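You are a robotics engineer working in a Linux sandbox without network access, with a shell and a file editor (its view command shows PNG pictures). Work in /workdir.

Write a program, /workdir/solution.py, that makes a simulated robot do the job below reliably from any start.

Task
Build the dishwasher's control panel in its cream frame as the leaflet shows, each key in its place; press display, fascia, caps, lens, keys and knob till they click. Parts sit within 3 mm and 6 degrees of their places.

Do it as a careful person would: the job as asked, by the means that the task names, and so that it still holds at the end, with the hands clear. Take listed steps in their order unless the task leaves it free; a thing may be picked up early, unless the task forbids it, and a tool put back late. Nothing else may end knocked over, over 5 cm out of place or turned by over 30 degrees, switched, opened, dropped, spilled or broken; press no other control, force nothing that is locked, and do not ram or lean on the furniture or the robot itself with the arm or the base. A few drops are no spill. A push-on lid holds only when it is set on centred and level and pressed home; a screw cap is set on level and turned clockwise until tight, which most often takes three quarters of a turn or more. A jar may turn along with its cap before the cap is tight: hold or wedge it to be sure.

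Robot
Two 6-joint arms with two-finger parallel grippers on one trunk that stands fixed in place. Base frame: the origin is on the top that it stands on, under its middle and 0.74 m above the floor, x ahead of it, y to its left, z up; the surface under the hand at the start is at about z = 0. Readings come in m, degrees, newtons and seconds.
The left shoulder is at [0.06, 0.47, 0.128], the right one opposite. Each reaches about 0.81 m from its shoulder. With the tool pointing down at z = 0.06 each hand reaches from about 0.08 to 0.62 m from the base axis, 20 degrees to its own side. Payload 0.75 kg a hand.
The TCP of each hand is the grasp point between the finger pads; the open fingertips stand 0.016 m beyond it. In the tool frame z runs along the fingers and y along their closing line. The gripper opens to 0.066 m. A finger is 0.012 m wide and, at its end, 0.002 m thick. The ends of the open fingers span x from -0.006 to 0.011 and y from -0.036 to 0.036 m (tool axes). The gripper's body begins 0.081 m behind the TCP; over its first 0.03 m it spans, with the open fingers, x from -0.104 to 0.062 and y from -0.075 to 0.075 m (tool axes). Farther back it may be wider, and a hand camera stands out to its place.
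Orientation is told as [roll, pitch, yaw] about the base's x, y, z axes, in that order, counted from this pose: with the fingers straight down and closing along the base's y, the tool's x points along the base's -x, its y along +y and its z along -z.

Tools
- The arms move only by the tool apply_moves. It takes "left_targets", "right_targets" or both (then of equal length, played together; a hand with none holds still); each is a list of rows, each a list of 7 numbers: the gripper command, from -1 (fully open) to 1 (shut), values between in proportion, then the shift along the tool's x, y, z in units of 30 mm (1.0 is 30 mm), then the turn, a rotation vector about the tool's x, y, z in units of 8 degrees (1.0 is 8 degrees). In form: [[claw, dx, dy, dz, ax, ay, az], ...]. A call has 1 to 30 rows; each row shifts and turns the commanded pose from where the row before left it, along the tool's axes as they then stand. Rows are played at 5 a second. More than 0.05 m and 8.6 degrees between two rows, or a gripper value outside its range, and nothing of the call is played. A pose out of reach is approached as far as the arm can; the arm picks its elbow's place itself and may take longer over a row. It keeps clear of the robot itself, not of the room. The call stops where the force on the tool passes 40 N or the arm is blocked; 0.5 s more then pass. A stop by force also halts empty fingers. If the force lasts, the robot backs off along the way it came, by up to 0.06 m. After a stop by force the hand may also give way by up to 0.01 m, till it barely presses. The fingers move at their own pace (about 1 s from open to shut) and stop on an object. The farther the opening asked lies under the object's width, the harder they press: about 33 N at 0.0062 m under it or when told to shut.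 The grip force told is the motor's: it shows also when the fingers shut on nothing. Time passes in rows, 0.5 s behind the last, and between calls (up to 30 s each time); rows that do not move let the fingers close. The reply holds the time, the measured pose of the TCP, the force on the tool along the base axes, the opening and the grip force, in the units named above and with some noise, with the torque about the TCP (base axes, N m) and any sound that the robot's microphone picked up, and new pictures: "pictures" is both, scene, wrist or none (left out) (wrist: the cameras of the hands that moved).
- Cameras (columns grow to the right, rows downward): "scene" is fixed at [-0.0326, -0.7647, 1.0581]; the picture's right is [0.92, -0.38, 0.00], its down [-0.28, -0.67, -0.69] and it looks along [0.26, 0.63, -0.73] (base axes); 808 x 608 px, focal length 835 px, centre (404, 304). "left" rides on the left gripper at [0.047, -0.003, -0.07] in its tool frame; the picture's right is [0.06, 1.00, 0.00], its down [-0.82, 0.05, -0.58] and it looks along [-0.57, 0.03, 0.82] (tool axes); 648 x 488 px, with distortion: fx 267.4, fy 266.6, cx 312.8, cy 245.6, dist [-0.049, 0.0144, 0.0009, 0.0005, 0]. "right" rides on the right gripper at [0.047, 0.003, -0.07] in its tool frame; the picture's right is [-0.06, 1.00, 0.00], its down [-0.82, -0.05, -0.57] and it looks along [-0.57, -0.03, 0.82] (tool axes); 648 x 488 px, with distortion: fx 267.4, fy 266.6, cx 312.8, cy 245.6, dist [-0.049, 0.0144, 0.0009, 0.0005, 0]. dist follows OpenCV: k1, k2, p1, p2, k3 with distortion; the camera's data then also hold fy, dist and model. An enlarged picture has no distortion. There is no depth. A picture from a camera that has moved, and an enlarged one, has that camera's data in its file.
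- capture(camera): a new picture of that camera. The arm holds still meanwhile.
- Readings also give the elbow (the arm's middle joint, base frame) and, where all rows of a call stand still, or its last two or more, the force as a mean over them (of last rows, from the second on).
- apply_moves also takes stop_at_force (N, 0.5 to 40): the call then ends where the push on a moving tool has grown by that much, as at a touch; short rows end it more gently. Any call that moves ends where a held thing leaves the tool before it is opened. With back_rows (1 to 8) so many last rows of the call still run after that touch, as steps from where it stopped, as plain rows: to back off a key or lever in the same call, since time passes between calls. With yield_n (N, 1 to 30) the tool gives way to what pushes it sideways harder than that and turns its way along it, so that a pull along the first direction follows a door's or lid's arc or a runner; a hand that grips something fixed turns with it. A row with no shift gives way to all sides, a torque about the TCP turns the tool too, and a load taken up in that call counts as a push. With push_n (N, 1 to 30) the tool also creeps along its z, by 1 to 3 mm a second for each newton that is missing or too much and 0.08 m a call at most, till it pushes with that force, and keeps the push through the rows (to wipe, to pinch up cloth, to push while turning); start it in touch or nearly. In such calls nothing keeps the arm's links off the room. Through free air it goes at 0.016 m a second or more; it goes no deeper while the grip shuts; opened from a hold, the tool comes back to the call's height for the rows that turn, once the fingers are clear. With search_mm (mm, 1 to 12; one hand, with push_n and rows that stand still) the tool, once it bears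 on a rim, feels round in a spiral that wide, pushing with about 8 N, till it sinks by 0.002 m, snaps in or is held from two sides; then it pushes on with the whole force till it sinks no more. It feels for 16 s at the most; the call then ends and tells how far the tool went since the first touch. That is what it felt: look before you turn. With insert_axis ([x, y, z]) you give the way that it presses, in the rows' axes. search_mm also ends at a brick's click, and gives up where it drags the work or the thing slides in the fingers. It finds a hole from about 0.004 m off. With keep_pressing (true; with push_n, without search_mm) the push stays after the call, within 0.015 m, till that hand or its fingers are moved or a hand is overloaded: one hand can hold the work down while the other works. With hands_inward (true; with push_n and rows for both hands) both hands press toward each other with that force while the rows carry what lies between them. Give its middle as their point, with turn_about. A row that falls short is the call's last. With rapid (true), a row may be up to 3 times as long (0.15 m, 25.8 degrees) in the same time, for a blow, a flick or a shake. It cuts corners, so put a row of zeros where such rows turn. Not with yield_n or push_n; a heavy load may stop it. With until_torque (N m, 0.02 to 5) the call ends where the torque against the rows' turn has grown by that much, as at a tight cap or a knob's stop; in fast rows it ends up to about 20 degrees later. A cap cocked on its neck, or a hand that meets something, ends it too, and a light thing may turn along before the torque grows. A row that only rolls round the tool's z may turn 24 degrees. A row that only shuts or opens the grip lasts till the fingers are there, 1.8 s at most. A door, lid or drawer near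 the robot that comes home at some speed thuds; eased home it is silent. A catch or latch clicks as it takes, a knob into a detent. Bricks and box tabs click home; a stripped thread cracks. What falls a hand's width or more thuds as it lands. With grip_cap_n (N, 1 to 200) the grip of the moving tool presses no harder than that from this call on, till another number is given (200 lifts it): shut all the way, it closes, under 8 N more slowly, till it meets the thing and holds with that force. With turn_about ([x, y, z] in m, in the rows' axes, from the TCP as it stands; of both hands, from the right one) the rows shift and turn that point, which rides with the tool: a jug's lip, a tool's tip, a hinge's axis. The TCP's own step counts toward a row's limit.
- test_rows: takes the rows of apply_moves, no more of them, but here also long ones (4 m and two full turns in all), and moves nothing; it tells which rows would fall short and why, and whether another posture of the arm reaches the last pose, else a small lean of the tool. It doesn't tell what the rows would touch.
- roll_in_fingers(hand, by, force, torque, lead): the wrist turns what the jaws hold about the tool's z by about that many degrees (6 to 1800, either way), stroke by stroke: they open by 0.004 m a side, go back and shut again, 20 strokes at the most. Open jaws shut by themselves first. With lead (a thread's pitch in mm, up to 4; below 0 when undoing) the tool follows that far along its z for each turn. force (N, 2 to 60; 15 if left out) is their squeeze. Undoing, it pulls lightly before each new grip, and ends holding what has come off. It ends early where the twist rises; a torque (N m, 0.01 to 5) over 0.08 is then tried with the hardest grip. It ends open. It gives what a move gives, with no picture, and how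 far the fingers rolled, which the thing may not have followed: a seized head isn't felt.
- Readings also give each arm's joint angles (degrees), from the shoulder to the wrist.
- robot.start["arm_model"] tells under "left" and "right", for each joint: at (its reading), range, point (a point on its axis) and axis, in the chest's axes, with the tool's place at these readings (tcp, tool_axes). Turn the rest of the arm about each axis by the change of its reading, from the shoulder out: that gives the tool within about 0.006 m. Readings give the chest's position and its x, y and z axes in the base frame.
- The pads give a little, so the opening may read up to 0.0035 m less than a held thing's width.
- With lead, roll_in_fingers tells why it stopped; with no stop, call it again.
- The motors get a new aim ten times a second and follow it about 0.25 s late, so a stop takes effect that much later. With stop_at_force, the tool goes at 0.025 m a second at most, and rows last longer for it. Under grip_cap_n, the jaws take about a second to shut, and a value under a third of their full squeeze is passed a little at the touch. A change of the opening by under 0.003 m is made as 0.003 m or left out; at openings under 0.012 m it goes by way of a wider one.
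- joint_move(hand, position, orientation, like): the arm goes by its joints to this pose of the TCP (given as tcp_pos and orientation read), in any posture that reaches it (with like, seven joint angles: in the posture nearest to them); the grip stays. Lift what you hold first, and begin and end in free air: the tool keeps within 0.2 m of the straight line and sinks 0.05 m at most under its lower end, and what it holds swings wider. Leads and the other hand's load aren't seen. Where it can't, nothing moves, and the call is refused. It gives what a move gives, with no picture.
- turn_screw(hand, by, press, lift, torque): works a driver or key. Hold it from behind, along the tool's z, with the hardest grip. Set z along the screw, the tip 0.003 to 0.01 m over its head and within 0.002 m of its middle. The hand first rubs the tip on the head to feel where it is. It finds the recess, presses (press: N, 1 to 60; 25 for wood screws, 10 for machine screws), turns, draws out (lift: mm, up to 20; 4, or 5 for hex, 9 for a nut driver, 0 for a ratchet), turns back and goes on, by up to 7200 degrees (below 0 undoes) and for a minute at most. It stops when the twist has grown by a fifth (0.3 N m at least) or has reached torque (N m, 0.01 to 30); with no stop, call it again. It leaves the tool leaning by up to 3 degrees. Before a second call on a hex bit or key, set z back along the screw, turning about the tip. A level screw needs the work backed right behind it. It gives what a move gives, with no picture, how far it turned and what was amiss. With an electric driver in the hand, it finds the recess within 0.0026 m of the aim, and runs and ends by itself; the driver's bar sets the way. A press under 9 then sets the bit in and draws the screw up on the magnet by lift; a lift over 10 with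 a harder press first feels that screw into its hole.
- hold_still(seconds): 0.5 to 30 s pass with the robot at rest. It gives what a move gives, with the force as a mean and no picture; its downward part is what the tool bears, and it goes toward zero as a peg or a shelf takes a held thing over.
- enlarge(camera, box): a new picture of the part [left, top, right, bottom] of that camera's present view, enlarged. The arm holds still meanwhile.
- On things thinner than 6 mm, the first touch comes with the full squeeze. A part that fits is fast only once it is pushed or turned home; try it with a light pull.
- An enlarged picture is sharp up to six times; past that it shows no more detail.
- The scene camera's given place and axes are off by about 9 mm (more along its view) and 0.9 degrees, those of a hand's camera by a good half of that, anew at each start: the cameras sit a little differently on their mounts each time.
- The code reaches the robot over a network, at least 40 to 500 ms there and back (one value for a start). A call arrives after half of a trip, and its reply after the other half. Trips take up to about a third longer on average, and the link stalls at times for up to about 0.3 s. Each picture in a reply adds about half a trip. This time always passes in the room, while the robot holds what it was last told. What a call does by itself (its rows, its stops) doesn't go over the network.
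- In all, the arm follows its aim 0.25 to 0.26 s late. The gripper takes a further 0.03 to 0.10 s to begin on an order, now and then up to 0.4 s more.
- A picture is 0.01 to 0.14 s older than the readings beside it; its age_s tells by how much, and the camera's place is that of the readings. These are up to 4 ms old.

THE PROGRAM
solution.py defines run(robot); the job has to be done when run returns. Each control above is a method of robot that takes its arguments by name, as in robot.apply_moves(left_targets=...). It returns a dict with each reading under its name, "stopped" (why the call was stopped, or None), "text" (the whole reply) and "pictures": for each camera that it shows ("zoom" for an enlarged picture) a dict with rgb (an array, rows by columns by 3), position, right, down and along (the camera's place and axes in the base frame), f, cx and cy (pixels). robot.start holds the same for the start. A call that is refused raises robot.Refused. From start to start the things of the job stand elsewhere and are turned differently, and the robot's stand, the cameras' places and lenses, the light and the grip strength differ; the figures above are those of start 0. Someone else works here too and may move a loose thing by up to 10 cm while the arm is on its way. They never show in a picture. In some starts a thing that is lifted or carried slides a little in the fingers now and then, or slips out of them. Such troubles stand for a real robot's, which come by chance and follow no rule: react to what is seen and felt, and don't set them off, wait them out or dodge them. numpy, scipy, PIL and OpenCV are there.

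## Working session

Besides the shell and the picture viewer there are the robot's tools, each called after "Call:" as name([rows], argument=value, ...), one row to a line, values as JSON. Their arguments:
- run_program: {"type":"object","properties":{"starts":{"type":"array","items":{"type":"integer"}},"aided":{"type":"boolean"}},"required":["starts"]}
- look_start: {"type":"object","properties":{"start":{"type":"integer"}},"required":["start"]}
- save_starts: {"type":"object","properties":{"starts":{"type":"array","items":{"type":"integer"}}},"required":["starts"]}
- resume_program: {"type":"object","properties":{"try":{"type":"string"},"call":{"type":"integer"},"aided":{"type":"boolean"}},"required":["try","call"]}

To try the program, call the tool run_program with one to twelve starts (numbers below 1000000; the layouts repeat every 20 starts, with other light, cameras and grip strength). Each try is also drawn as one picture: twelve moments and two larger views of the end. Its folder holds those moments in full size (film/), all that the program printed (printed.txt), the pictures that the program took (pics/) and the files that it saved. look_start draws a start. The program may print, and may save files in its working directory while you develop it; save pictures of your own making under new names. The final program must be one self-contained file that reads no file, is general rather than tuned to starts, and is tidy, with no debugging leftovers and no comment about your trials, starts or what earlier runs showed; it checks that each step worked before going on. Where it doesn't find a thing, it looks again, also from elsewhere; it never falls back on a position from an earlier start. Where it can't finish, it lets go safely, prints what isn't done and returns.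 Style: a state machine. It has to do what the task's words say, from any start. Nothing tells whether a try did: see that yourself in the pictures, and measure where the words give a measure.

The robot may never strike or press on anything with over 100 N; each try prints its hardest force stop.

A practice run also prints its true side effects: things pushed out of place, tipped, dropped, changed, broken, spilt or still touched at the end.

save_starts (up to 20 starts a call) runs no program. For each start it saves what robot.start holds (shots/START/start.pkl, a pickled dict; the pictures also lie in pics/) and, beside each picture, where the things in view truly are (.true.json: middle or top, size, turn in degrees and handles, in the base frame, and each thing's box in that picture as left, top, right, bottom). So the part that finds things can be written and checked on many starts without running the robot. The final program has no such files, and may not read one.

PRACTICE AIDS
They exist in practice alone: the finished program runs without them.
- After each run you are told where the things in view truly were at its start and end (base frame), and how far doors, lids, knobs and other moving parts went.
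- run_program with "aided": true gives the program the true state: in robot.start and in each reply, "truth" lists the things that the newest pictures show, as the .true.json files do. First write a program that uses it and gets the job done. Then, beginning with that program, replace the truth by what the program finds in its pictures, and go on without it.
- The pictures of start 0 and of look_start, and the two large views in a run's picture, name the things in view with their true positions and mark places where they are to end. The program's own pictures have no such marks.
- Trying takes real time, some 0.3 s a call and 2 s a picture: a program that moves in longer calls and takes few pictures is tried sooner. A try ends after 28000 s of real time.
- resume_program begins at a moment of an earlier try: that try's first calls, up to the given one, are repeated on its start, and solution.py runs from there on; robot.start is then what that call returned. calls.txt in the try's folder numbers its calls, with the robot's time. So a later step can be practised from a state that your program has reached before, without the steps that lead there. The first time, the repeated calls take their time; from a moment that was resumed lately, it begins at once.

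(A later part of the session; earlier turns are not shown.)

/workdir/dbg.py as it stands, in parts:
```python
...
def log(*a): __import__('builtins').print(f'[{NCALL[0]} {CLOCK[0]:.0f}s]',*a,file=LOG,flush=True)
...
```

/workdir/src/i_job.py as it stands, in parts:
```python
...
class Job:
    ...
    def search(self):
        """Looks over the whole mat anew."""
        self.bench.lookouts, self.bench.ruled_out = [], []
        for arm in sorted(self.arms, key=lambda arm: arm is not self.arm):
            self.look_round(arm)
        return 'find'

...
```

Call:
run_program(starts=[212,213,214,215,216,217,218,219,220,221,222,223], aided=true)

```text
start 212: the program ran to its end; ended at 1101 s after 658 calls; force stops 0; side effects: none; picture: runs/028_start212/film.png
truly, at the start (base frame, m): circuit board middle [0.408, 0.255, 0.05], turned -90.0 degrees; light guide middle [0.323, 0.38, 0.028], turned -90.0 degrees; dial ring middle [0.485, -0.165, 0.025], turned -90.0 degrees; display module middle [0.323, 0.27, 0.028], turned -90.0 degrees; panel fascia middle [0.408, -0.185, 0.032], turned -90.0 degrees; end cap middle [0.408, 0.43, 0.031], turned -90.0 degrees; end cap middle [0.408, -0.36, 0.031], turned -90.0 degrees; display lens middle [0.481, 0.335, 0.027], turned -90.0 degrees; power key middle [0.323, -0.32, 0.029], turned -90.0 degrees; option key middle [0.323, -0.17, 0.029], turned -90.0 degrees; option key middle [0.323, -0.27, 0.029], turned -90.0 degrees; option key middle [0.323, -0.37, 0.029], turned -90.0 degrees; start key middle [0.323, -0.22, 0.029], turned -90.0 degrees; programme knob middle [0.485, -0.255, 0.031], turned -90.0 degrees; panel frame middle [0.278, 0.035, 0.033], turned -90.0 degrees; panel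 kit board middle [0.363, 0.035, 0.016], turned -90.0 degrees
truly, at the end (base frame, m): circuit board middle [0.278, 0.035, 0.05], turned -91.0 degrees; dial ring middle [0.277, -0.075, 0.057], turned -89.0 degrees; panel fascia middle [0.278, 0.035, 0.049], turned -90.0 degrees; end cap middle [0.278, 0.185, 0.046], turned -90.0 degrees; end cap middle [0.278, -0.115, 0.046], turned -90.0 degrees; display lens middle [0.28, 0.017, 0.052], turned -90.0 degrees; power key middle [0.269, 0.154, 0.054], turned -90.0 degrees; option key middle [0.269, 0.123, 0.054], turned -90.0 degrees; option key middle [0.269, 0.097, 0.054], turned -90.0 degrees; option key middle [0.269, 0.071, 0.054], turned -90.0 degrees; start key middle [0.269, -0.035, 0.054], turned -90.0 degrees; programme knob middle [0.277, -0.075, 0.07], turned -84.0 degrees; panel frame middle [0.278, 0.035, 0.033], turned -90.0 degrees
circuit board: it may have slid in the fingers
circuit board: stopped in row 7 (left hand): the held thing left the t
circuit board: it does not seem to sit in its place
The panel is built.

start 213: the program ran to its end; ended at 1311 s after 757 calls; force stops 0; side effects: none; picture: runs/028_start213/film.png
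truly, at the start (base frame, m): circuit board middle [0.408, 0.255, 0.05], turned -90.0 degrees; light guide middle [0.323, 0.38, 0.028], turned -90.0 degrees; dial ring middle [0.485, -0.165, 0.025], turned -90.0 degrees; display module middle [0.323, 0.27, 0.028], turned -90.0 degrees; panel fascia middle [0.408, -0.185, 0.032], turned -90.0 degrees; end cap middle [0.408, 0.43, 0.031], turned -90.0 degrees; end cap middle [0.408, -0.36, 0.031], turned -90.0 degrees; display lens middle [0.481, 0.335, 0.027], turned -90.0 degrees; power key middle [0.323, -0.32, 0.029], turned -90.0 degrees; option key middle [0.323, -0.17, 0.029], turned -90.0 degrees; option key middle [0.323, -0.27, 0.029], turned -90.0 degrees; option key middle [0.323, -0.37, 0.029], turned -90.0 degrees; start key middle [0.323, -0.22, 0.029], turned -90.0 degrees; programme knob middle [0.485, -0.255, 0.031], turned -90.0 degrees; panel frame middle [0.278, 0.035, 0.033], turned -90.0 degrees; panel kit board middle [0.363, 0.035, 0.016], turned -90.0 degrees
truly, at the end (base frame, m): circuit board middle [0.278, 0.035, 0.05], turned -90.0 degrees; dial ring middle [0.277, -0.076, 0.057], turned -91.0 degrees; panel fascia middle [0.277, 0.034, 0.049], turned -90.0 degrees; end cap middle [0.277, 0.185, 0.046], turned -90.0 degrees; end cap middle [0.277, -0.116, 0.046], turned -90.0 degrees; display lens middle [0.279, 0.016, 0.052], turned -90.0 degrees; power key middle [0.268, 0.153, 0.054], turned -89.0 degrees; option key middle [0.268, 0.122, 0.054], turned -90.0 degrees; option key middle [0.268, 0.096, 0.054], turned -89.0 degrees; option key middle [0.268, 0.07, 0.054], turned -90.0 degrees; start key middle [0.268, -0.036, 0.054], turned -90.0 degrees; programme knob middle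 [0.278, -0.075, 0.07], turned -89.0 degrees
light guide: it did not go in
light guide: it did not go in
light guide: it is not down in its place
light guide: it is not down in its place
right end cap: the part is not where it was seen
The panel is built.

start 214: the program ran to its end; ended at 985 s after 584 calls; force stops 0; side effects: none; picture: runs/028_start214/film.png
truly, at the start (base frame, m): circuit board middle [0.408, 0.255, 0.05], turned -90.0 degrees; light guide middle [0.323, 0.38, 0.028], turned -90.0 degrees; dial ring middle [0.485, -0.165, 0.025], turned -90.0 degrees; display module middle [0.323, 0.27, 0.028], turned -90.0 degrees; panel fascia middle [0.408, -0.185, 0.032], turned -90.0 degrees; end cap middle [0.408, 0.43, 0.031], turned -90.0 degrees; end cap middle [0.408, -0.36, 0.031], turned -90.0 degrees; display lens middle [0.481, 0.335, 0.027], turned -90.0 degrees; power key middle [0.323, -0.32, 0.029], turned -90.0 degrees; option key middle [0.323, -0.17, 0.029], turned -90.0 degrees; option key middle [0.323, -0.27, 0.029], turned -90.0 degrees; option key middle [0.323, -0.37, 0.029], turned -90.0 degrees; start key middle [0.323, -0.22, 0.029], turned -90.0 degrees; programme knob middle [0.485, -0.255, 0.031], turned -90.0 degrees; panel frame middle [0.278, 0.035, 0.033], turned -90.0 degrees; panel kit board middle [0.363, 0.035, 0.016], turned -90.0 degrees
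truly, at the end (base frame, m): circuit board middle [0.278, 0.036, 0.05], turned -90.0 degrees; dial ring middle [0.278, -0.075, 0.057], turned -90.0 degrees; panel fascia middle [0.279, 0.036, 0.049], turned -90.0 degrees; end cap middle [0.279, 0.186, 0.046], turned -90.0 degrees; end cap middle [0.279, -0.115, 0.046], turned -91.0 degrees; display lens middle [0.281, 0.018, 0.052], turned -90.0 degrees; power key middle [0.27, 0.155, 0.054], turned -90.0 degrees; option key middle [0.27, 0.124, 0.054], turned -90.0 degrees; option key middle [0.27, 0.098, 0.054], turned -90.0 degrees; option key middle [0.27, 0.072, 0.054], turned -90.0 degrees; start key middle [0.27, -0.034, 0.054], turned -90.0 degrees; programme knob middle [0.278, -0.074, 0.07], turned -90.0 degrees
The panel is built.

start 215: the program ran to its end; ended at 1028 s after 608 calls; force stops 0; side effects: none; picture: runs/028_start215/film.png
truly, at the start (base frame, m): circuit board middle [0.408, 0.205, 0.05], turned -90.0 degrees; light guide middle [0.323, 0.33, 0.028], turned -90.0 degrees; dial ring middle [0.485, -0.215, 0.025], turned -90.0 degrees; display module middle [0.323, 0.22, 0.028], turned -90.0 degrees; panel fascia middle [0.408, -0.235, 0.032], turned -90.0 degrees; end cap middle [0.408, 0.38, 0.031], turned -90.0 degrees; end cap middle [0.408, -0.41, 0.031], turned -90.0 degrees; display lens middle [0.481, 0.285, 0.027], turned -90.0 degrees; power key middle [0.323, -0.37, 0.029], turned -90.0 degrees; option key middle [0.323, -0.22, 0.029], turned -90.0 degrees; option key middle [0.323, -0.32, 0.029], turned -90.0 degrees; option key middle [0.323, -0.42, 0.029], turned -90.0 degrees; start key middle [0.323, -0.27, 0.029], turned -90.0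 degrees; programme knob middle [0.485, -0.305, 0.031], turned -90.0 degrees; panel frame middle [0.278, -0.015, 0.033], turned -90.0 degrees; panel kit board middle [0.363, -0.015, 0.016], turned -90.0 degrees
truly, at the end (base frame, m): circuit board middle [0.278, -0.016, 0.05], turned -90.0 degrees; dial ring middle [0.278, -0.126, 0.057], turned -88.0 degrees; panel fascia middle [0.277, -0.015, 0.049], turned -90.0 degrees; end cap middle [0.277, 0.135, 0.046], turned -90.0 degrees; end cap middle [0.277, -0.166, 0.046], turned -90.0 degrees; display lens middle [0.279, -0.033, 0.052], turned -90.0 degrees; power key middle [0.268, 0.104, 0.054], turned -90.0 degrees; option key middle [0.268, 0.073, 0.054], turned -90.0 degrees; option key middle [0.268, 0.047, 0.054], turned -90.0 degrees; option key middle [0.268, 0.021, 0.054], turned -90.0 degrees; start key middle [0.268, -0.085, 0.054], turned -90.0 degrees; programme knob middle [0.277, -0.126, 0.07], turned -90.0 degrees
circuit board: the right camera cannot make out the frame and the fing
dial ring: it may have slid in the fingers
dial ring: it may have slid in the fingers
dial ring: it may have slid in the fingers
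dial ring: it does not seem to sit in its place
The panel is built.

start 216: the program ran to its end; ended at 1171 s after 698 calls; force stops 0; side effects: none; picture: runs/028_start216/film.png
truly, at the start (base frame, m): circuit board middle [0.408, 0.255, 0.05], turned -90.0 degrees; light guide middle [0.323, 0.38, 0.028], turned -90.0 degrees; dial ring middle [0.485, -0.165, 0.025], turned -90.0 degrees; display module middle [0.323, 0.27, 0.028], turned -90.0 degrees; panel fascia middle [0.408, -0.185, 0.032], turned -90.0 degrees; end cap middle [0.408, 0.43, 0.031], turned -90.0 degrees; end cap middle [0.408, -0.36, 0.031], turned -90.0 degrees; power key middle [0.323, -0.32, 0.029], turned -90.0 degrees; option key middle [0.323, -0.17, 0.029], turned -90.0 degrees; option key middle [0.323, -0.27, 0.029], turned -90.0 degrees; option key middle [0.323, -0.37, 0.029], turned -90.0 degrees; start key middle [0.323, -0.22, 0.029], turned -90.0 degrees; programme knob middle [0.485, -0.255, 0.031], turned -90.0 degrees; panel frame middle [0.278, 0.035, 0.033], turned -90.0 degrees; panel kit board middle [0.363, 0.035, 0.016], turned -90.0 degrees; panel leaflet middle [0.636, 0.058, 0.133], turned -90.0 degrees
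truly, at the end (base frame, m): circuit board middle [0.278, 0.035, 0.05], turned -90.0 degrees; dial ring middle [0.279, -0.074, 0.057], turned -91.0 degrees; panel fascia middle [0.278, 0.035, 0.049], turned -90.0 degrees; end cap middle [0.278, -0.115, 0.046], turned -90.0 degrees; display lens middle [0.28, 0.017, 0.052], turned -90.0 degrees; start key middle [0.269, -0.035, 0.054], turned -90.0 degrees; programme knob middle [0.277, -0.075, 0.07], turned -87.0 degrees
circuit board: stopped in row 5 (left hand): the held thing left the t
light guide: it may have slid in the fingers
fascia: it may have slid in the fingers
dial ring: it may have slid in the fingers
dial ring: it may have slid in the fingers
dial ring: it may have slid in the fingers
dial ring: it did not go in
The panel is built.

start 217: the program ran to its end; ended at 1159 s after 626 calls; force stops 0; side effects: none; picture: runs/028_start217/film.png
truly, at the start (base frame, m): circuit board middle [0.408, 0.255, 0.05], turned -90.0 degrees; light guide middle [0.323, 0.38, 0.028], turned -90.0 degrees; dial ring middle [0.485, -0.165, 0.025], turned -90.0 degrees; display module middle [0.323, 0.27, 0.028], turned -90.0 degrees; panel fascia middle [0.408, -0.185, 0.032], turned -90.0 degrees; end cap middle [0.408, 0.43, 0.031], turned -90.0 degrees; end cap middle [0.408, -0.36, 0.031], turned -90.0 degrees; display lens middle [0.481, 0.335, 0.027], turned -90.0 degrees; power key middle [0.323, -0.32, 0.029], turned -90.0 degrees; option key middle [0.323, -0.17, 0.029], turned -90.0 degrees; option key middle [0.323, -0.27, 0.029], turned -90.0 degrees; option key middle [0.323, -0.37, 0.029], turned -90.0 degrees; start key middle [0.323, -0.22, 0.029], turned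 -90.0 degrees; programme knob middle [0.485, -0.255, 0.031], turned -90.0 degrees; panel frame middle [0.278, 0.035, 0.033], turned -90.0 degrees; panel kit board middle [0.363, 0.035, 0.016], turned -90.0 degrees
truly, at the end (base frame, m): circuit board middle [0.278, 0.034, 0.05], turned -90.0 degrees; dial ring middle [0.279, -0.076, 0.057], turned -89.0 degrees; panel fascia middle [0.278, 0.035, 0.049], turned -90.0 degrees; end cap middle [0.278, 0.185, 0.046], turned -90.0 degrees; end cap middle [0.279, -0.116, 0.046], turned -90.0 degrees; display lens middle [0.28, 0.017, 0.052], turned -90.0 degrees; power key middle [0.269, 0.154, 0.054], turned -90.0 degrees; option key middle [0.269, 0.123, 0.054], turned -90.0 degrees; option key middle [0.269, 0.097, 0.054], turned -90.0 degrees; option key middle [0.269, 0.071, 0.054], turned -90.0 degrees; start key middle [0.269, -0.035, 0.054], turned -89.0 degrees; programme knob middle [0.277, -0.076, 0.07], turned -91.0 degrees
fascia: the frame cannot be made out
The panel is built.

start 218: the program ran to its end; ended at 1145 s after 589 calls; force stops 0; side effects: none; picture: runs/028_start218/film.png
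truly, at the start (base frame, m): circuit board middle [0.408, 0.255, 0.05], turned -90.0 degrees; light guide middle [0.323, 0.38, 0.028], turned -90.0 degrees; dial ring middle [0.485, -0.165, 0.025], turned -90.0 degrees; display module middle [0.323, 0.27, 0.028], turned -90.0 degrees; panel fascia middle [0.408, -0.185, 0.032], turned -90.0 degrees; end cap middle [0.408, 0.43, 0.031], turned -90.0 degrees; end cap middle [0.408, -0.36, 0.031], turned -90.0 degrees; display lens middle [0.481, 0.335, 0.027], turned -90.0 degrees; power key middle [0.323, -0.32, 0.029], turned -90.0 degrees; option key middle [0.323, -0.17, 0.029], turned -90.0 degrees; option key middle [0.323, -0.27, 0.029], turned -90.0 degrees; option key middle [0.323, -0.37, 0.029], turned -90.0 degrees; start key middle [0.323, -0.22, 0.029], turned -90.0 degrees; programme knob middle [0.485, -0.255, 0.031], turned -90.0 degrees; panel frame middle [0.278, 0.035, 0.033], turned -90.0 degrees; panel kit board middle [0.363, 0.035, 0.016], turned -90.0 degrees
truly, at the end (base frame, m): circuit board middle [0.278, 0.034, 0.05], turned -90.0 degrees; dial ring middle [0.278, -0.076, 0.057], turned -90.0 degrees; panel fascia middle [0.278, 0.034, 0.049], turned -90.0 degrees; end cap middle [0.278, 0.185, 0.046], turned -90.0 degrees; end cap middle [0.278, -0.116, 0.046], turned -90.0 degrees; display lens middle [0.28, 0.016, 0.052], turned -90.0 degrees; power key middle [0.269, 0.153, 0.054], turned -90.0 degrees; option key middle [0.269, 0.122, 0.054], turned -90.0 degrees; option key middle [0.269, 0.096, 0.054], turned -90.0 degrees; option key middle [0.269, 0.07, 0.054], turned -88.0 degrees; start key middle [0.269, -0.036, 0.054], turned -90.0 degrees; programme knob middle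 [0.277, -0.076, 0.07], turned -90.0 degrees
light guide: it may have slid in the fingers
knob: it did not go in
The panel is built.

start 219: the program ran to its end; ended at 1022 s after 663 calls; force stops 0; side effects: none; picture: runs/028_start219/film.png
truly, at the start (base frame, m): circuit board middle [0.408, 0.255, 0.05], turned -90.0 degrees; light guide middle [0.323, 0.38, 0.028], turned -90.0 degrees; dial ring middle [0.485, -0.165, 0.025], turned -90.0 degrees; display module middle [0.323, 0.27, 0.028], turned -90.0 degrees; panel fascia middle [0.408, -0.185, 0.032], turned -90.0 degrees; end cap middle [0.408, 0.43, 0.031], turned -90.0 degrees; end cap middle [0.408, -0.36, 0.031], turned -90.0 degrees; display lens middle [0.481, 0.335, 0.027], turned -90.0 degrees; power key middle [0.323, -0.32, 0.029], turned -90.0 degrees; option key middle [0.323, -0.17, 0.029], turned -90.0 degrees; option key middle [0.323, -0.27, 0.029], turned -90.0 degrees; option key middle [0.323, -0.37, 0.029], turned -90.0 degrees; start key middle [0.323, -0.22, 0.029], turned -90.0 degrees; programme knob middle [0.485, -0.255, 0.031], turned -90.0 degrees; panel frame middle [0.278, 0.035, 0.033], turned -90.0 degrees; panel kit board middle [0.363, 0.035, 0.016], turned -90.0 degrees
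truly, at the end (base frame, m): circuit board middle [0.279, 0.034, 0.05], turned -90.0 degrees; dial ring middle [0.278, -0.076, 0.057], turned -90.0 degrees; panel fascia middle [0.278, 0.035, 0.049], turned -90.0 degrees; end cap middle [0.278, 0.185, 0.046], turned -90.0 degrees; end cap middle [0.278, -0.116, 0.046], turned -90.0 degrees; display lens middle [0.28, 0.017, 0.052], turned -90.0 degrees; power key middle [0.269, 0.154, 0.054], turned -90.0 degrees; option key middle [0.269, 0.123, 0.054], turned -90.0 degrees; option key middle [0.269, 0.097, 0.054], turned -90.0 degrees; option key middle [0.269, 0.071, 0.054], turned -90.0 degrees; start key middle [0.269, -0.035, 0.054], turned -90.0 degrees; programme knob middle [0.279, -0.076, 0.07], turned -90.0 degrees
fascia: it may have slid in the fingers
Half key: something is in the way of the fingers
dial ring: it does not seem to sit in its place
The panel is built.

start 220: the program ran to its end; ended at 950 s after 610 calls; force stops 0; side effects: none; picture: runs/028_start220/film.png
truly, at the start (base frame, m): circuit board middle [0.408, 0.305, 0.05], turned -90.0 degrees; light guide middle [0.323, 0.43, 0.028], turned -90.0 degrees; dial ring middle [0.485, -0.115, 0.025], turned -90.0 degrees; display module middle [0.323, 0.32, 0.028], turned -90.0 degrees; panel fascia middle [0.408, -0.135, 0.032], turned -90.0 degrees; end cap middle [0.408, 0.48, 0.031], turned -90.0 degrees; end cap middle [0.408, -0.31, 0.031], turned -90.0 degrees; display lens middle [0.481, 0.385, 0.027], turned -90.0 degrees; power key middle [0.323, -0.27, 0.029], turned -90.0 degrees; option key middle [0.323, -0.12, 0.029], turned -90.0 degrees; option key middle [0.323, -0.22, 0.029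], turned -90.0 degrees; option key middle [0.323, -0.32, 0.029], turned -90.0 degrees; start key middle [0.323, -0.17, 0.029], turned -90.0 degrees; programme knob middle [0.485, -0.205, 0.031], turned -90.0 degrees; panel frame middle [0.278, 0.085, 0.033], turned -90.0 degrees; panel kit board middle [0.363, 0.085, 0.016], turned -90.0 degrees
truly, at the end (base frame, m): circuit board middle [0.278, 0.084, 0.05], turned -90.0 degrees; dial ring middle [0.278, -0.026, 0.057], turned -91.0 degrees; panel fascia middle [0.278, 0.084, 0.049], turned -90.0 degrees; end cap middle [0.278, 0.235, 0.046], turned -90.0 degrees; end cap middle [0.278, -0.066, 0.046], turned -90.0 degrees; display lens middle [0.28, 0.066, 0.052], turned -90.0 degrees; power key middle [0.269, 0.203, 0.054], turned -90.0 degrees; option key middle [0.269, 0.172, 0.054], turned -90.0 degrees; option key middle [0.269, 0.146, 0.054], turned -90.0 degrees; option key middle [0.269, 0.12, 0.054], turned -90.0 degrees; start key middle [0.269, 0.014, 0.054], turned -90.0 degrees; programme knob middle [0.277, -0.026, 0.07], turned -90.0 degrees; panel frame middle [0.278, 0.084, 0.033], turned -90.0 degrees; panel kit board middle [0.363, 0.085, 0.016], turned -90.0 degrees
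dial ring: it may have slid in the fingers
dial ring: it may have slid in the fingers
dial ring: it may have slid in the fingers
The panel is built.

start 221: the program ran to its end; ended at 1109 s after 579 calls; force stops 0; side effects: none; picture: runs/028_start221/film.png
truly, at the start (base frame, m): circuit board middle [0.408, 0.255, 0.05], turned -90.0 degrees; light guide middle [0.323, 0.38, 0.028], turned -90.0 degrees; dial ring middle [0.485, -0.165, 0.025], turned -90.0 degrees; display module middle [0.323, 0.27, 0.028], turned -90.0 degrees; panel fascia middle [0.408, -0.185, 0.032], turned -90.0 degrees; end cap middle [0.408, 0.43, 0.031], turned -90.0 degrees; end cap middle [0.408, -0.36, 0.031], turned -90.0 degrees; display lens middle [0.481, 0.335, 0.027], turned -90.0 degrees; power key middle [0.323, -0.32, 0.029], turned -90.0 degrees; option key middle [0.323, -0.17, 0.029], turned -90.0 degrees; option key middle [0.323, -0.27, 0.029], turned -90.0 degrees; option key middle [0.323, -0.37, 0.029], turned -90.0 degrees; start key middle [0.323, -0.22, 0.029], turned -90.0 degrees; programme knob middle [0.485, -0.255, 0.031], turned -90.0 degrees; panel frame middle [0.278, 0.035, 0.033], turned -90.0 degrees; panel kit board middle [0.363, 0.035, 0.016], turned -90.0 degrees
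truly, at the end (base frame, m): circuit board middle [0.278, 0.035, 0.05], turned -90.0 degrees; dial ring middle [0.278, -0.076, 0.057], turned -90.0 degrees; panel fascia middle [0.278, 0.035, 0.049], turned -90.0 degrees; end cap middle [0.278, 0.185, 0.046], turned -90.0 degrees; end cap middle [0.278, -0.115, 0.046], turned -91.0 degrees; display lens middle [0.28, 0.017, 0.052], turned -90.0 degrees; power key middle [0.268, 0.154, 0.054], turned -90.0 degrees; option key middle [0.268, 0.123, 0.054], turned -90.0 degrees; option key middle [0.268, 0.097, 0.054], turned -90.0 degrees; option key middle [0.269, 0.071, 0.054], turned -90.0 degrees; start key middle [0.269, -0.035, 0.054], turned -90.0 degrees; programme knob middle [0.279, -0.075, 0.07], turned -91.0 degrees
The panel is built.

start 222: the program ran to its end; ended at 853 s after 565 calls; force stops 0; side effects: none; picture: runs/028_start222/film.png
truly, at the start (base frame, m): circuit board middle [0.408, 0.205, 0.05], turned -90.0 degrees; light guide middle [0.323, 0.33, 0.028], turned -90.0 degrees; dial ring middle [0.485, -0.215, 0.025], turned -90.0 degrees; display module middle [0.323, 0.22, 0.028], turned -90.0 degrees; panel fascia middle [0.408, -0.235, 0.032], turned -90.0 degrees; end cap middle [0.408, 0.38, 0.031], turned -90.0 degrees; end cap middle [0.408, -0.41, 0.031], turned -90.0 degrees; display lens middle [0.481, 0.285, 0.027], turned -90.0 degrees; power key middle [0.323, -0.37, 0.029], turned -90.0 degrees; option key middle [0.323, -0.22, 0.029], turned -90.0 degrees; option key middle [0.323, -0.32, 0.029], turned -90.0 degrees; option key middle [0.323, -0.42, 0.029], turned -90.0 degrees; start key middle [0.323, -0.27, 0.029], turned -90.0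 degrees; programme knob middle [0.485, -0.305, 0.031], turned -90.0 degrees; panel frame middle [0.278, -0.015, 0.033], turned -90.0 degrees; panel kit board middle [0.363, -0.015, 0.016], turned -90.0 degrees
truly, at the end (base frame, m): circuit board middle [0.278, -0.015, 0.05], turned -90.0 degrees; dial ring middle [0.277, -0.126, 0.057], turned -89.0 degrees; panel fascia middle [0.277, -0.015, 0.049], turned -90.0 degrees; end cap middle [0.277, 0.135, 0.046], turned -90.0 degrees; end cap middle [0.277, -0.166, 0.046], turned -90.0 degrees; display lens middle [0.279, -0.033, 0.052], turned -90.0 degrees; power key middle [0.269, 0.104, 0.054], turned -90.0 degrees; option key middle [0.269, 0.073, 0.054], turned -90.0 degrees; option key middle [0.268, 0.047, 0.054], turned -90.0 degrees; option key middle [0.268, 0.021, 0.054], turned -90.0 degrees; start key middle [0.268, -0.085, 0.054], turned -90.0 degrees; programme knob middle [0.277, -0.125, 0.07], turned -91.0 degrees
The panel is built.

start 223: the program ran to its end; ended at 1038 s after 623 calls; force stops 0; side effects: none; picture: runs/028_start223/film.png
truly, at the start (base frame, m): circuit board middle [0.408, 0.255, 0.05], turned -90.0 degrees; light guide middle [0.323, 0.38, 0.028], turned -90.0 degrees; dial ring middle [0.485, -0.165, 0.025], turned -90.0 degrees; display module middle [0.323, 0.27, 0.028], turned -90.0 degrees; panel fascia middle [0.408, -0.185, 0.032], turned -90.0 degrees; end cap middle [0.408, 0.43, 0.031], turned -90.0 degrees; end cap middle [0.408, -0.36, 0.031], turned -90.0 degrees; display lens middle [0.481, 0.335, 0.027], turned -90.0 degrees; power key middle [0.323, -0.32, 0.029], turned -90.0 degrees; option key middle [0.323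, -0.17, 0.029], turned -90.0 degrees; option key middle [0.323, -0.27, 0.029], turned -90.0 degrees; option key middle [0.323, -0.37, 0.029], turned -90.0 degrees; start key middle [0.323, -0.22, 0.029], turned -90.0 degrees; programme knob middle [0.485, -0.255, 0.031], turned -90.0 degrees; panel frame middle [0.278, 0.035, 0.033], turned -90.0 degrees; panel kit board middle [0.363, 0.035, 0.016], turned -90.0 degrees
truly, at the end (base frame, m): circuit board middle [0.278, 0.035, 0.05], turned -90.0 degrees; dial ring middle [0.278, -0.075, 0.057], turned -89.0 degrees; panel fascia middle [0.278, 0.035, 0.049], turned -90.0 degrees; end cap middle [0.278, 0.185, 0.046], turned -90.0 degrees; end cap middle [0.278, -0.115, 0.046], turned -90.0 degrees; display lens middle [0.28, 0.017, 0.052], turned -90.0 degrees; power key middle [0.268, 0.154, 0.054], turned -90.0 degrees; option key middle [0.269, 0.123, 0.054], turned -89.0 degrees; option key middle [0.269, 0.097, 0.054], turned -90.0 degrees; option key middle [0.269, 0.071, 0.054], turned -90.0 degrees; start key middle [0.269, -0.035, 0.054], turned -89.0 degrees; programme knob middle [0.279, -0.075, 0.07], turned -97.0 degrees
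left end cap: the part is not where it was seen
right end cap: the part is not where it was seen
knob: it did not go in
The panel is built.
```

```bash
cd /workdir && cat > lv.py <<'E'
# lv.py RUN_startS from_regex to_regex [p]  compact log
import sys,re
on=False; grp=[]; out=[]
def flush():
    if grp:
        sh=lambda l:float(re.search(r'share=([\d.]+)',l).group(1))
        out.append(grp[0]); b=max(grp,key=sh)
        if sh(b)>sh(grp[0])+0.02: out.append(b.replace('fit part','  best  '))
        grp.clear()
last=None
for l in open('runs/%s/log.txt'%sys.argv[1].replace('_','_start')):
    if re.search(sys.argv[2],l): on=True
    elif on and re.search(sys.argv[3],l): break
    if not on: continue
    l=re.sub(r' +',' ',re.sub(r'^\[(\d+) \d+s\]',r'\1',l.rstrip())).replace('[ ','[').replace(' ]',']')
    if 'fit part' in l: grp.append(l); continue
    flush()
    if 'colour' in l or ('play' in l and len(sys.argv)<5) or ('fit built' in l and float(re.search(r'share=([\d.]+)',l).group(1))>0.75): continue
    if 'TRUE' in l:
        if l.split('TRUE')[1]==last: continue
        last=l.split('TRUE')[1]
    out.append(l)
flush(); print('\n'.join(re.sub(r'(\d\.\d)\d',r'\1',o) if 'share' not in o else o for o in out))
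E
python3 lv.py 028_213 'FIND light' 'FIND display' p | head -150
```

```text
85 FIND light guide left
85 APPROACH light guide left
88 LOST [-344. 45. 6.] yaw 0 tilt 0
88 fit part p88 n=95 share=1.00 moved [-0.36 0.12 1.21 0.01 -0.07 0.12] strain 0.8
88 GRASP light guide left
90 MAT seen 1.2 felt 1.5 [-4.9 0.3 15.7]
92 BRING light guide left
94 TRUE -3.0 53.0 foot 25.5 top 38.5 yaw -0.0 tilt 1
94 fit part p94 n=110 share=1.00 moved [-0.06 -0.02 -0.17 -0. 0.1 0.06] strain 0.4
94 EST [-2.8 53.7 26.7 0.1 1.0 0.4] held [-0.4 -0.0 0.4 -0.2 0.2 0.0]
95 ALIGN light guide left
96 TRUE 1.0 -2.0 foot 25.5 top 36.5 yaw -0.0 tilt 0
96 fit part p96 n=86 share=0.98 moved [-0.03 0.06 0.11 -0.04 0.12 -0.06] strain 0.6
96 EST [0.9 -1.0 26.0 0.2 0.2 -0.1] held [-0.4 0.0 0.5 -0.2 0.3 -0.]
97 play 5 [0.8 0.9 8.7 0.1 -0.2 -0.3] F [1. -1.7 -0.1] open 8
98 TRUE 1.0 0.0 foot 7.5 top 20.5 yaw -0.0 tilt 1
98 fit part p98 n=86 share=1.00 moved [-0.06 -0.03 0.11 -0. 0.12 0.12] strain 0.6
98 EST [0.9 0.8 9.0 0.3 -0.0 -0.3] held [-0.5 0.0 0.6 -0.2 0.5 0.1]
99 play 4 [-0.9 -1.4 5.8 -0.1 -0.0 0.1] F [1.1 -1.9 0.1] open 8
100 play 4 [-1.3 -1.0 7. -0.1 0.1 0.1] F [-2.8 3.7 -1.5] open 8
101 play 4 [1.4 0.8 6.1 0. -0.1 0.1] F [3. -2.4 0.] open 8
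102 play 4 [-1.2 0.0 4.8 0.0 0.2 -0.1] F [-0.9 -0.3 -2.2] open 8
103 play 4 [-1.1 -0.2 5.8 0.0 0.1 -0.1] F [-1.1 0. -2.1] open 8
104 play 4 [0.6 -0.3 6.9 -0.0 -0.0 0.0] F [1.4 -2.2 -1.1] open 8
105 play 4 [0.8 -0.1 6.9 -0. -0.1 0.0] F [3.8 -5.5 -0.8] open 8
106 play 4 [-0.2 -0. 7.3 -0.0 -0.2 0.0] F [1.1 -2. 0.3] open 8
106 INSERT light guide left
107 play 6 [-0.7 0.7 2.5 0.2 -0.0 -0.2] F [-0.7 1.8 -1.1] open 8
108 play 26 [-0.7 -0.7 2.3 0.0 0.0 -0.3] F [1.9 -2.7 4.4] open 8
109 play 4 [-0.6 -0.6 2.3 0.0 0.0 -0.3] F [-0.5 -1.2 1.1] open 8
110 play 26 [-0.4 -0.4 2.0 0.1 0.2 -0.1] F [1. -1.7 2.8] open 8
111 play 4 [-0.1 -0.2 2. 0.1 0.1 -0.2] F [0. -1.3 2.5] open 8
111 PRINT light guide: it did not go in
111 RECOVER light guide left
111 BRING light guide left
113 TRUE -1.0 53.0 foot 29.5 top 41.5 yaw -0.0 tilt 0
113 fit part p113 n=111 share=1.00 moved [0.08 -0.03 -0.16 -0.06 -0.11 0.18] strain 0.2
113 EST [-1.1 52.3 30.4 -0.2 0. -0.0] held [-0.4 -0.0 0.5 -0.3 0.4 0.2]
114 ALIGN light guide left
115 TRUE 1.0 0.0 foot 25.5 top 37.5 yaw -0.0 tilt 0
115 fit part p115 n=87 share=0.97 moved [-0.04 -0.01 0.23 -0.02 0.25 0.02] strain 0.3
115 EST [1.2 -0.5 26.8 0.2 0.4 -0.2] held [-0.4 -0.0 0.7 -0.3 0.6 0.3]
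116 play 5 [-1.4 -0.9 11.5 0.0 -0.2 -0.0] F [-0.1 0.2 0.] open 8
117 TRUE -1.0 -1.0 foot 9.5 top 22.5 yaw -0.0 tilt 1
117 fit part p117 n=87 share=0.94 moved [-0.02 0. -0. 0.05 -0.01 -0.04] strain 0.2
117 EST [-1.0 -1.2 11.6 0.2 -0.2 -0.0] held [-0.5 -0.0 0.7 -0.2 0.6 0.2]
118 play 4 [-0.4 -0.7 5.0 -0.1 0.2 -0.1] F [-1. 2.6 -2.1] open 8
119 play 4 [0.2 -0.2 5.8 0.0 -0.1 0.0] F [-0.8 1. -1.5] open 8
119 INSERT light guide left
120 play 5 [-0.1 0.4 2.6 0.1 -0.2 0.3] F [-2.1 1.3 -0.4] open 8
121 play 26 [-0.6 -0.0 2.3 -0.0 0.0 0.0] F [-0.7 -0.3 2.6] open 8
122 play 4 [-0.1 0.4 2.3 0.0 -0.1 0.1] F [-0.1 -0.6 1.8] open 8
123 play 26 [0.1 0.9 2.1 0.1 0.1 0.0] F [-1. -0.9 1.8] open 8
124 play 4 [0.1 1.0 2.2 0.1 -0.1 -0.0] F [-0.6 0.9 2.] open 8
124 PRINT light guide: it did not go in
124 RECOVER light guide left
124 SET_DOWN light guide left
129 APPROACH light guide left
132 LOST [56. 67. 6.] yaw 0 tilt 0
132 fit part p132 n=166 share=1.00 moved [0.18 -0.12 0.76 0.01 -0.18 -0.06] strain 0.7
132 GRASP light guide left
134 MAT seen 0.8 felt 1.3 [1.5 -2. 5.1]
138 BRING light guide left
140 TRUE 2.0 53.0 foot 27.5 top 40.5 yaw -0.0 tilt 1
140 fit part p140 n=126 share=1.00 moved [0.86 0.04 -0.72 -0.06 -0.42 0.31] strain 0.8
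140 EST [2.6 52.8 29.1 0.1 -1.4 0.0] held [0.5 0.0 -1.2 0.0 -0.4 0.3]
141 ALIGN light guide left
142 TRUE -1.0 -1.0 foot 28.5 top 41.5 yaw -0.0 tilt 1
142 fit part p142 n=126 share=0.98 moved [-0.02 0.1 -0.01 -0.09 -0.04 -0.17] strain 1.1
142 EST [-0.9 -1.0 29.3 -0.1 0.0 -0.2] held [0.5 0.1 -1.2 -0.0 -0.4 0.1]
143 play 6 [-0.8 -0.3 9.1 0. -0.0 0.2] F [-0.7 0.9 0.2] open 8
144 TRUE -1.0 0.0 foot 8.5 top 20.5 yaw 1.0 tilt 0
144 fit part p144 n=126 share=0.83 moved [0.06 -0.04 -0.02 0.09 0.04 0.14] strain 0.8
144   best   p144 n=126 share=0.87 moved [-2.41 -0.16 1.86 -0. 0.47 0.21] strain 0.8
144 EST [-0.9 -0.3 9.1 0.1 0.0 0.3] held [0.6 0.1 -1.2 0.0 -0.4 0.2]
145 play 4 [-0.4 -0.7 6.2 -0.0 0.1 -0.3] F [-1.7 0.4 0.] open 8
146 play 4 [1.3 0.5 6.7 0.2 -0.3 -0.0] F [3.4 -3.4 0.3] open 8
147 play 4 [-0.9 -0.3 6.6 -0.0 0.1 0.2] F [-1.1 1. -1.5] open 8
148 play 4 [-0.3 0.1 6.5 0.0 0.0 0.3] F [-0.9 0.2 -0.2] open 8
148 INSERT light guide left
149 play 6 [0.2 -0.8 0.6 -0.2 0.0 -0.2] F [0.3 -0.9 0.2] open 8
150 play 1 [0.1 -0.7 0.6 -0.2 0.0 -0.3] F [-0.6 0.3 -0.4] open 8
151 play 2 [0.2 -0.8 0.6 -0.1 0.0 -0.5] F [-1. 0.1 -0.5] open 14
152 play 5 [-0.0 -1.3 13.1 -0.4 0.7 -0.8] F [2.1 -3.1 -1.6] open 14
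152 CHECK light guide left
154 TRUE 0.0 -1.0 foot 0.5 top 11.5 yaw -0.0 tilt 0
154 fit part p154 n=142 share=1.00 moved [0.1 -0.46 0.56 0.12 -0.35 -0.22] strain 0.7
154 FEEL light guide left
155 play 4 [-21.2 0.8 14.6 0.1 -0.0 -0.0] F [3.6 -5. 1.] open 0
156 play 4 [-22.6 -1.6 10.8 -0.2 -0.1 -0.1] F [-0.8 1.7 -1.4] open 0
157 play 4 [-21.7 -0.7 7.4 -0.2 0.0 -0.0] F [-1. 2.9 -1.6] open 0
158 play 5 [-21.3 1.7 3.4 0.3 -0.0 0.3] F [0.9 -0.5 2.4] open 0
159 play 3 [-22.0 1.4 1.8 0.3 -0.0 0.4] F [0.8 -1.4 5.5] open 0
159 FELT 1.0
160 play 5 [-22.6 0.1 17.5 0.2 0.0 0.4] F [-0.7 0.4 -1.4] open 0
161 play 5 [32.0 -0.3 17.9 0.0 0.0 -0.3] F [-1.5 0.9 -0.4] open 0
162 play 4 [32.6 0.9 7.8 0.1 -0.0 -0.0] F [0.2 -0.2 0.3] open 0
163 play 5 [33.2 1.0 3.4 0.0 -0.5 0.1] F [0.1 -1.7 3.] open 0
164 play 3 [32.9 0.8 3.2 0.1 -0.4 0.1] F [-0.5 0. 7.3] open 0
164 FELT 2.4
165 play 26 [30.2 -0.1 1.5 -0.2 0.3 0.1] F [1.9 -2.5 5.1] open 0
166 play 5 [31.0 -0.7 17. -0.2 0.2 -0.0] F [2.1 -3.8 -0.5] open 0
167 play 5 [-20.0 -0. 16.9 0.1 -0.5 0.1] F [1.6 -3.4 -0.8] open 0
168 play 4 [-22.9 -0.2 9.2 0.0 0.3 0.0] F [0.4 0.2 0.3] open 0
169 play 5 [-20.5 1.2 3.3 0.1 -0.4 -0.2] F [1.3 -2.4 3.5] open 0
170 play 3 [-20.6 1.1 3.1 0.1 -0.5 -0.1] F [0.9 -0.3 8.3] open 0
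170 FELT 2.3
171 play 26 [-22.9 -0.2 1.7 -0.2 0.1 -0.1] F [0. -1.5 5.8] open 0
172 play 5 [-21.2 0.6 17.7 -0.1 -0.2 -0.0] F [0.9 -0.8 -0.4] open 0
173 play 5 [30.8 1.8 15.2 -0.0 0.2 0.0] F [0.1 -0.2 -0.7] open 0
174 play 4 [31.9 -0.4 9.2 0.0 -0.0 -0.0] F [-0.2 0.9 -0.4] open 0
175 play 5 [30.2 -1.0 2.0 0.1 -0.1 0.2] F [-0.2 0.3 0.6] open 0
176 play 3 [30.2 -0.9 1.8 0.2 -0.1 0.3] F [0.9 -1.3 8.7] open 0
176 FELT 1.0
177 play 5 [29.9 -1.6 15.7 -0.0 0.2 0.1] F [0.9 -2. -1.5] open 0
178 play 5 [-19.2 2.5 17.9 0.0 -0.5 0.0] F [1.3 -1.7 1.] open 0
179 play 4 [-23.1 -2.1 8.2 -0.0 0.3 0.0] F [-0.3 1.1 -0.1] open 0
180 play 4 [-21.7 -0.7 8.7 0.0 -0.0 -0.3] F [0.1 -1.1 0.] open 0
181 play 5 [-20.3 0.3 3.6 0.1 -0.3 0.2] F [-0.7 -0.7 3.9] open 0
182 play 3 [-20.2 0.4 3.3 0.1 -0.3 0.2] F [-2.1 3. 7.6] open 0
182 FELT 2.5
183 play 5 [-20.3 0.1 17.8 0.0 -0.3 -0.0] F [0.6 -1.3 -1.9] open 0
184 play 5 [29.0 -0.2 14.5 -0.1 0.5 0.1] F [-2.5 3.5 -1.3] open 0
185 play 4 [32.2 -0.1 8.0 0.0 -0.0 0.2] F [-0.7 -0.2 -0.7] open 0
186 play 5 [31.9 1.1 3.4 0.2 -0.2 0.0] F [-1.7 2. 0.] open 0
187 play 3 [31.6 1.1 3.3 0.2 -0.1 0.1] F [0.2 -1.5 7.3] open 0
187 FELT 2.5
188 play 5 [31.5 0.2 17.9 -0.0 -0. -0.0] F [2.6 -1.9 -1.2] open 0
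188 PRINT light guide: it is not down in its place
188 LOOK_NEAR light guide left
191 LOST [-76. 13. 15.] yaw 0 tilt 0
195 HUNT None 16s
195 FEEL light guide left
196 play 16 [-21.0 -1.1 16.1 -0.1 -0.1 -0.3] F [0.8 -0.8 -1.3] open 0
197 play 4 [-20.9 0.0 9.4 -0.0 -0.0 0.0] F [-1. 1.8 -0.2] open 0
198 play 5 [-20.3 1.3 4.2 0.4 -0.5 0.1] F [1.3 -1.6 2.7] open 0
199 play 3 [-20.3 1.3 4.0 0.4 -0.5 0.1] F [0.4 -1. 9.9] open 0
199 FELT 3.2
200 play 26 [-23.1 -0.1 2.3 0.1 0.3 0.2] F [-1. 0.3 4.4] open 0
201 play 5 [-22.7 -0.8 16.7 0.0 0.3 0.0] F [-2.1 3. -2.1] open 0
202 play 5 [32.6 0.6 15.1 0.1 -0.3 0.1] F [2.7 -1.9 0.9] open 0
203 play 4 [30.2 0.2 9.0 -0.0 0.4 -0.1] F [-1.8 3.7 -2.1] open 0
204 play 5 [31.7 0.9 2.5 0.1 -0.2 -0.0] F [-0.5 0.2 1.1] open 0
205 play 3 [31.6 0.9 2.3 0.0 -0.2 0.1] F [-0.1 -0.4 5.4] open 0
206 play 3 [31.6 0.9 2.2 0.0 -0.2 0.1] F [0.4 -0.9 13.5] open 0
206 FELT 1.4
207 play 5 [31. 0.2 18.6 0.0 -0.1 -0.0] F [0.7 -1.4 0.2] open 0
208 play 5 [-21.1 -0.2 16.3 0.0 -0.1 0.2] F [0.4 -1.3 -0.3] open 0
209 play 4 [-20.0 1.1 9.7 0.1 -0.2 -0.1] F [2.9 -3.8 0.6] open 0
210 play 4 [-21.9 0.0 7.9 0.0 0.1 0.1] F [1.6 -2.6 -0.7] open 0
```

```bash
cd /workdir && python3 lv.py 028_218 'FIND knob' 'CHECK knob' p | head -48; echo ======; python3 lv.py 028_223 'FIND knob' 'CHECK knob' p | head -48
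```

```text
535 FIND knob right
535 APPROACH knob right
538 LOST [290. 207. 9.] yaw 0 tilt 0
538 fit part p538 n=183 share=0.97 moved [-0.13 -0.33 -0.12 0.13 -0.18 -0.] strain 0.6
538 GRASP knob right
540 MAT seen -0.1 felt 0.9 [-3.5 -2.2 7.3]
543 BRING knob right
545 TRUE 2.0 64.0 foot 18.0 top 37.0 yaw -0.0 tilt 1
546 fit part p546 n=156 share=0.99 moved [-0.12 0.03 -0.61 0.16 -0.16 -0.] strain 1.1
546 EST [1.3 63.7 18.6 1.0 -0.6 -0.2] held [0.2 0.0 -1.3 0.0 -0.0 -0.]
547 ALIGN knob right
548 TRUE -1.0 2.0 foot 19.0 top 38.0 yaw -0.0 tilt 0
549 fit part p549 n=156 share=0.90 moved [0.03 -0.05 0.24 -0.08 -0.05 -0.] strain 0.9
549 EST [-2.3 1.3 19.1 -0.0 -0.1 0.2] held [0.3 -0.0 -1.1 -0.0 -0.0 -0.]
550 play 4 [-0.1 -0.0 11.2 -0.0 -0.2 -0.1] F [3.2 6.2 0.3] open 34
551 TRUE 1.0 0.0 foot 12.0 top 30.0 yaw -0.0 tilt 0
552 fit part p552 n=156 share=0.87 moved [0.08 0.02 0.12 0.03 -0.03 -0.] strain 0.5
552 EST [-0.0 0.0 11.3 -0.0 -0.1 -0.0] held [0.3 -0.0 -1. -0.0 -0.1 -0.]
552 INSERT knob right
553 play 7 [0.4 0.2 8.4 0.3 0.5 0.1] F [1.8 3.3 7.9] open 34
554 play 26 [3.2 -0.3 8.5 0.0 -0.0 -0.2] F [-2.7 -4.8 -0.9] open 34
555 play 7 [0.5 1.2 8.3 0.4 0.5 -0.2] F [0.3 1.8 6.9] open 34
556 play 26 [2.9 -0.8 8.5 -0.2 -0.1 -0.0] F [-0.2 1.5 3.8] open 34
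557 play 6 [0.6 0.6 8.5 0.2 0.5 0.0] F [-0.7 -0.2 8.9] open 34
557 PRINT knob: it did not go in
557 RECOVER knob right
557 BRING knob right
559 TRUE 5.0 65.0 foot 28.0 top 47.0 yaw -0.0 tilt 0
560 fit part p560 n=159 share=0.99 moved [-0.17 0.05 -0.66 0.09 0.07 -0.] strain 0.5
560 EST [3.3 64.6 28.4 0.3 0.2 -0.4] held [0.2 0.0 -1.6 0.0 -0.0 -0.]
561 ALIGN knob right
562 TRUE 0.0 -2.0 foot 25.0 top 44.0 yaw -0.0 tilt 0
563 TRUE 0.0 -2.0 foot 26.0 top 44.0 yaw -0.0 tilt 0
563 fit part p563 n=156 share=0.85 moved [0.03 -0.02 0.33 -0.01 0.03 -0.] strain 1.0
563   best   p563 n=157 share=0.90 moved [0.31 -0.02 0.8 0.05 -0.25 0.] strain 0.3
563 EST [-1.5 -1.6 25.1 0.0 -0.2 0.2] held [0.2 0.0 -1.3 0.0 -0.0 -0.]
564 play 5 [0.9 0.7 14.6 -0.2 0.2 -0.1] F [-1.2 -1.3 -1.5] open 34
565 TRUE 3.0 1.0 foot 15.0 top 33.0 yaw -0.0 tilt 1
566 fit part p566 n=156 share=0.87 moved [0.11 -0.01 0.15 0.01 -0.04 -0.] strain 0.6
566 EST [0.9 1. 14.4 -0.2 0.2 -0.1] held [0.3 0.0 -1.1 0.0 -0.0 -0.]
567 play 4 [1.4 1.4 11.9 0.2 0.1 -0.2] F [0. 0.5 0.8] open 34
568 play 4 [-0.8 -0.9 9.7 -0.1 -0.1 0.1] F [1. 1.7 -0.1] open 34
569 play 4 [0.4 -1.4 8.8 0.0 0.1 0.1] F [0.1 0.5 -0.1] open 34
570 play 4 [-0.2 -0.6 13.0 0.0 0.0 0.2] F [-2.1 -5. -1.3] open 34
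571 play 4 [-0.7 0.0 11.0 0.1 0.1 -0.0] F [-1. -0.8 0.3] open 34
572 play 4 [0.4 0.1 9.7 0.0 -0.0 -0.0] F [0.5 -0.2 0.] open 34
572 INSERT knob right
573 play 7 [-1.2 0.9 6.0 0.2 0.8 0.1] F [-0.4 0.5 2.6] open 34
======
564 FIND knob right
564 APPROACH knob right
567 LOST [289. 208. 9.] yaw 0 tilt 0
567 fit part p567 n=182 share=0.99 moved [0.3 -0.18 0.78 0.16 -0.04 -0.] strain 0.7
567 GRASP knob right
569 MAT seen 0.8 felt 1.5 [0.4 1.1 9.1]
575 BRING knob right
577 TRUE 2.0 64.0 foot 13.0 top 31.0 yaw -7.0 tilt 0
578 TRUE 2.0 64.0 foot 13.0 top 32.0 yaw -7.0 tilt 0
578 fit part p578 n=154 share=0.86 moved [0.44 -0.01 -0.69 -0. -0.03 0.] strain 1.3
578   best   p578 n=154 share=0.97 moved [0.34 -0.01 -1.01 -0.02 -0.09 -0.] strain 0.3
578 EST [1.1 62.8 13.5 0.1 -0.6 0.1] held [0.4 -0.0 -2.2 -0.0 -0.1 -0.]
579 ALIGN knob right
580 TRUE 0.0 2.0 foot 22.0 top 40.0 yaw -7.0 tilt 0
581 fit part p581 n=154 share=0.94 moved [0.04 -0. 0.12 -0.02 -0.01 0.] strain 0.4
581 EST [-1.0 1.4 21.3 -0.0 -0.2 0.0] held [0.5 -0.0 -2.1 -0.1 -0.1 -0.]
582 play 4 [0.5 -0.5 12.0 -0.2 -0. -0.1] F [-0.1 0.2 -1.2] open 33
583 TRUE 1.0 0.0 foot 12.0 top 31.0 yaw -7.0 tilt 0
584 fit part p584 n=154 share=0.91 moved [0.03 0.01 0.07 0.02 -0.01 -0.] strain 0.3
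584 EST [0.2 -0.5 11.8 -0.2 0.1 -0.1] held [0.5 -0.0 -2.0 -0.0 -0.1 -0.]
585 play 4 [0.6 0.5 11.4 0.1 0.0 -0.0] F [1. 0.4 -0.2] open 33
586 play 4 [-0.4 -0.8 11.4 0.0 0.2 0.1] F [1.5 3.2 1.] open 33
587 play 4 [0.4 0.6 11.3 0.1 0.1 -0.1] F [0. -0.7 -1.2] open 33
588 play 4 [1.2 0.7 10.8 0.1 -0.0 0.1] F [-2.3 -3.4 -1.2] open 33
589 play 4 [1.4 -0.3 10.3 -0.0 -0.3 -0.3] F [-2.8 -5.4 -1.5] open 33
590 play 4 [-0.7 0.8 10.5 0.1 0.1 -0.0] F [0.4 0.1 0.5] open 33
591 play 4 [-0.6 -0.5 10.0 -0.1 0.2 -0.1] F [0.9 3. 0.1] open 33
592 play 4 [-0.1 -0.7 10.1 -0.1 0.1 0.2] F [2.2 4.7 1.] open 33
592 INSERT knob right
593 play 7 [0.1 0.4 7.9 0.4 0.4 0.3] F [-1.4 -1.6 9.3] open 33
594 play 26 [1.3 -0.7 8.0 0.0 -0.1 0.2] F [-1.6 -2.6 3.4] open 33
595 play 6 [-0.4 0.6 7.7 0.3 0.6 0.2] F [0.3 1.7 10.8] open 33
596 play 26 [1.2 -0.9 8.3 0.0 -0.2 -0.0] F [-0.8 0.5 5.7] open 33
597 play 6 [-1.1 0.6 7.9 0.3 0.5 0.1] F [1.3 3. 3.6] open 33
597 PRINT knob: it did not go in
597 RECOVER knob right
597 BRING knob right
599 TRUE 5.0 64.0 foot 25.0 top 44.0 yaw -7.0 tilt 0
600 fit part p600 n=154 share=0.95 moved [-0.06 -0.02 -0.07 -0.06 0.13 0.] strain 0.1
600 EST [3.7 62.9 25.2 -0.0 -0.2 -0.1] held [0.5 -0.0 -2.1 -0.1 -0.0 0.]
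601 ALIGN knob right
602 TRUE 0.0 0.0 foot 24.0 top 42.0 yaw -7.0 tilt 0
603 fit part p603 n=154 share=0.96 moved [0.05 0.02 0.1 0.05 -0.07 0.] strain 0.4
603 EST [-0.8 -0.4 22.9 -0.1 0.0 0.0] held [0.5 -0.0 -2.0 -0.1 -0.1 0.]
604 play 5 [-0.5 0.9 14.6 0.2 0.1 0.1] F [1.3 1.6 -0.2] open 33
605 TRUE 0.0 1.0 foot 15.0 top 33.0 yaw -7.0 tilt 0
606 fit part p606 n=154 share=0.93 moved [0.02 -0.01 0.01 -0.03 -0. -0.] strain 0.1
606 EST [-0.7 0.9 14.5 0.1 0.1 0.1] held [0.5 -0.0 -2.0 -0.1 -0.1 0.]
```

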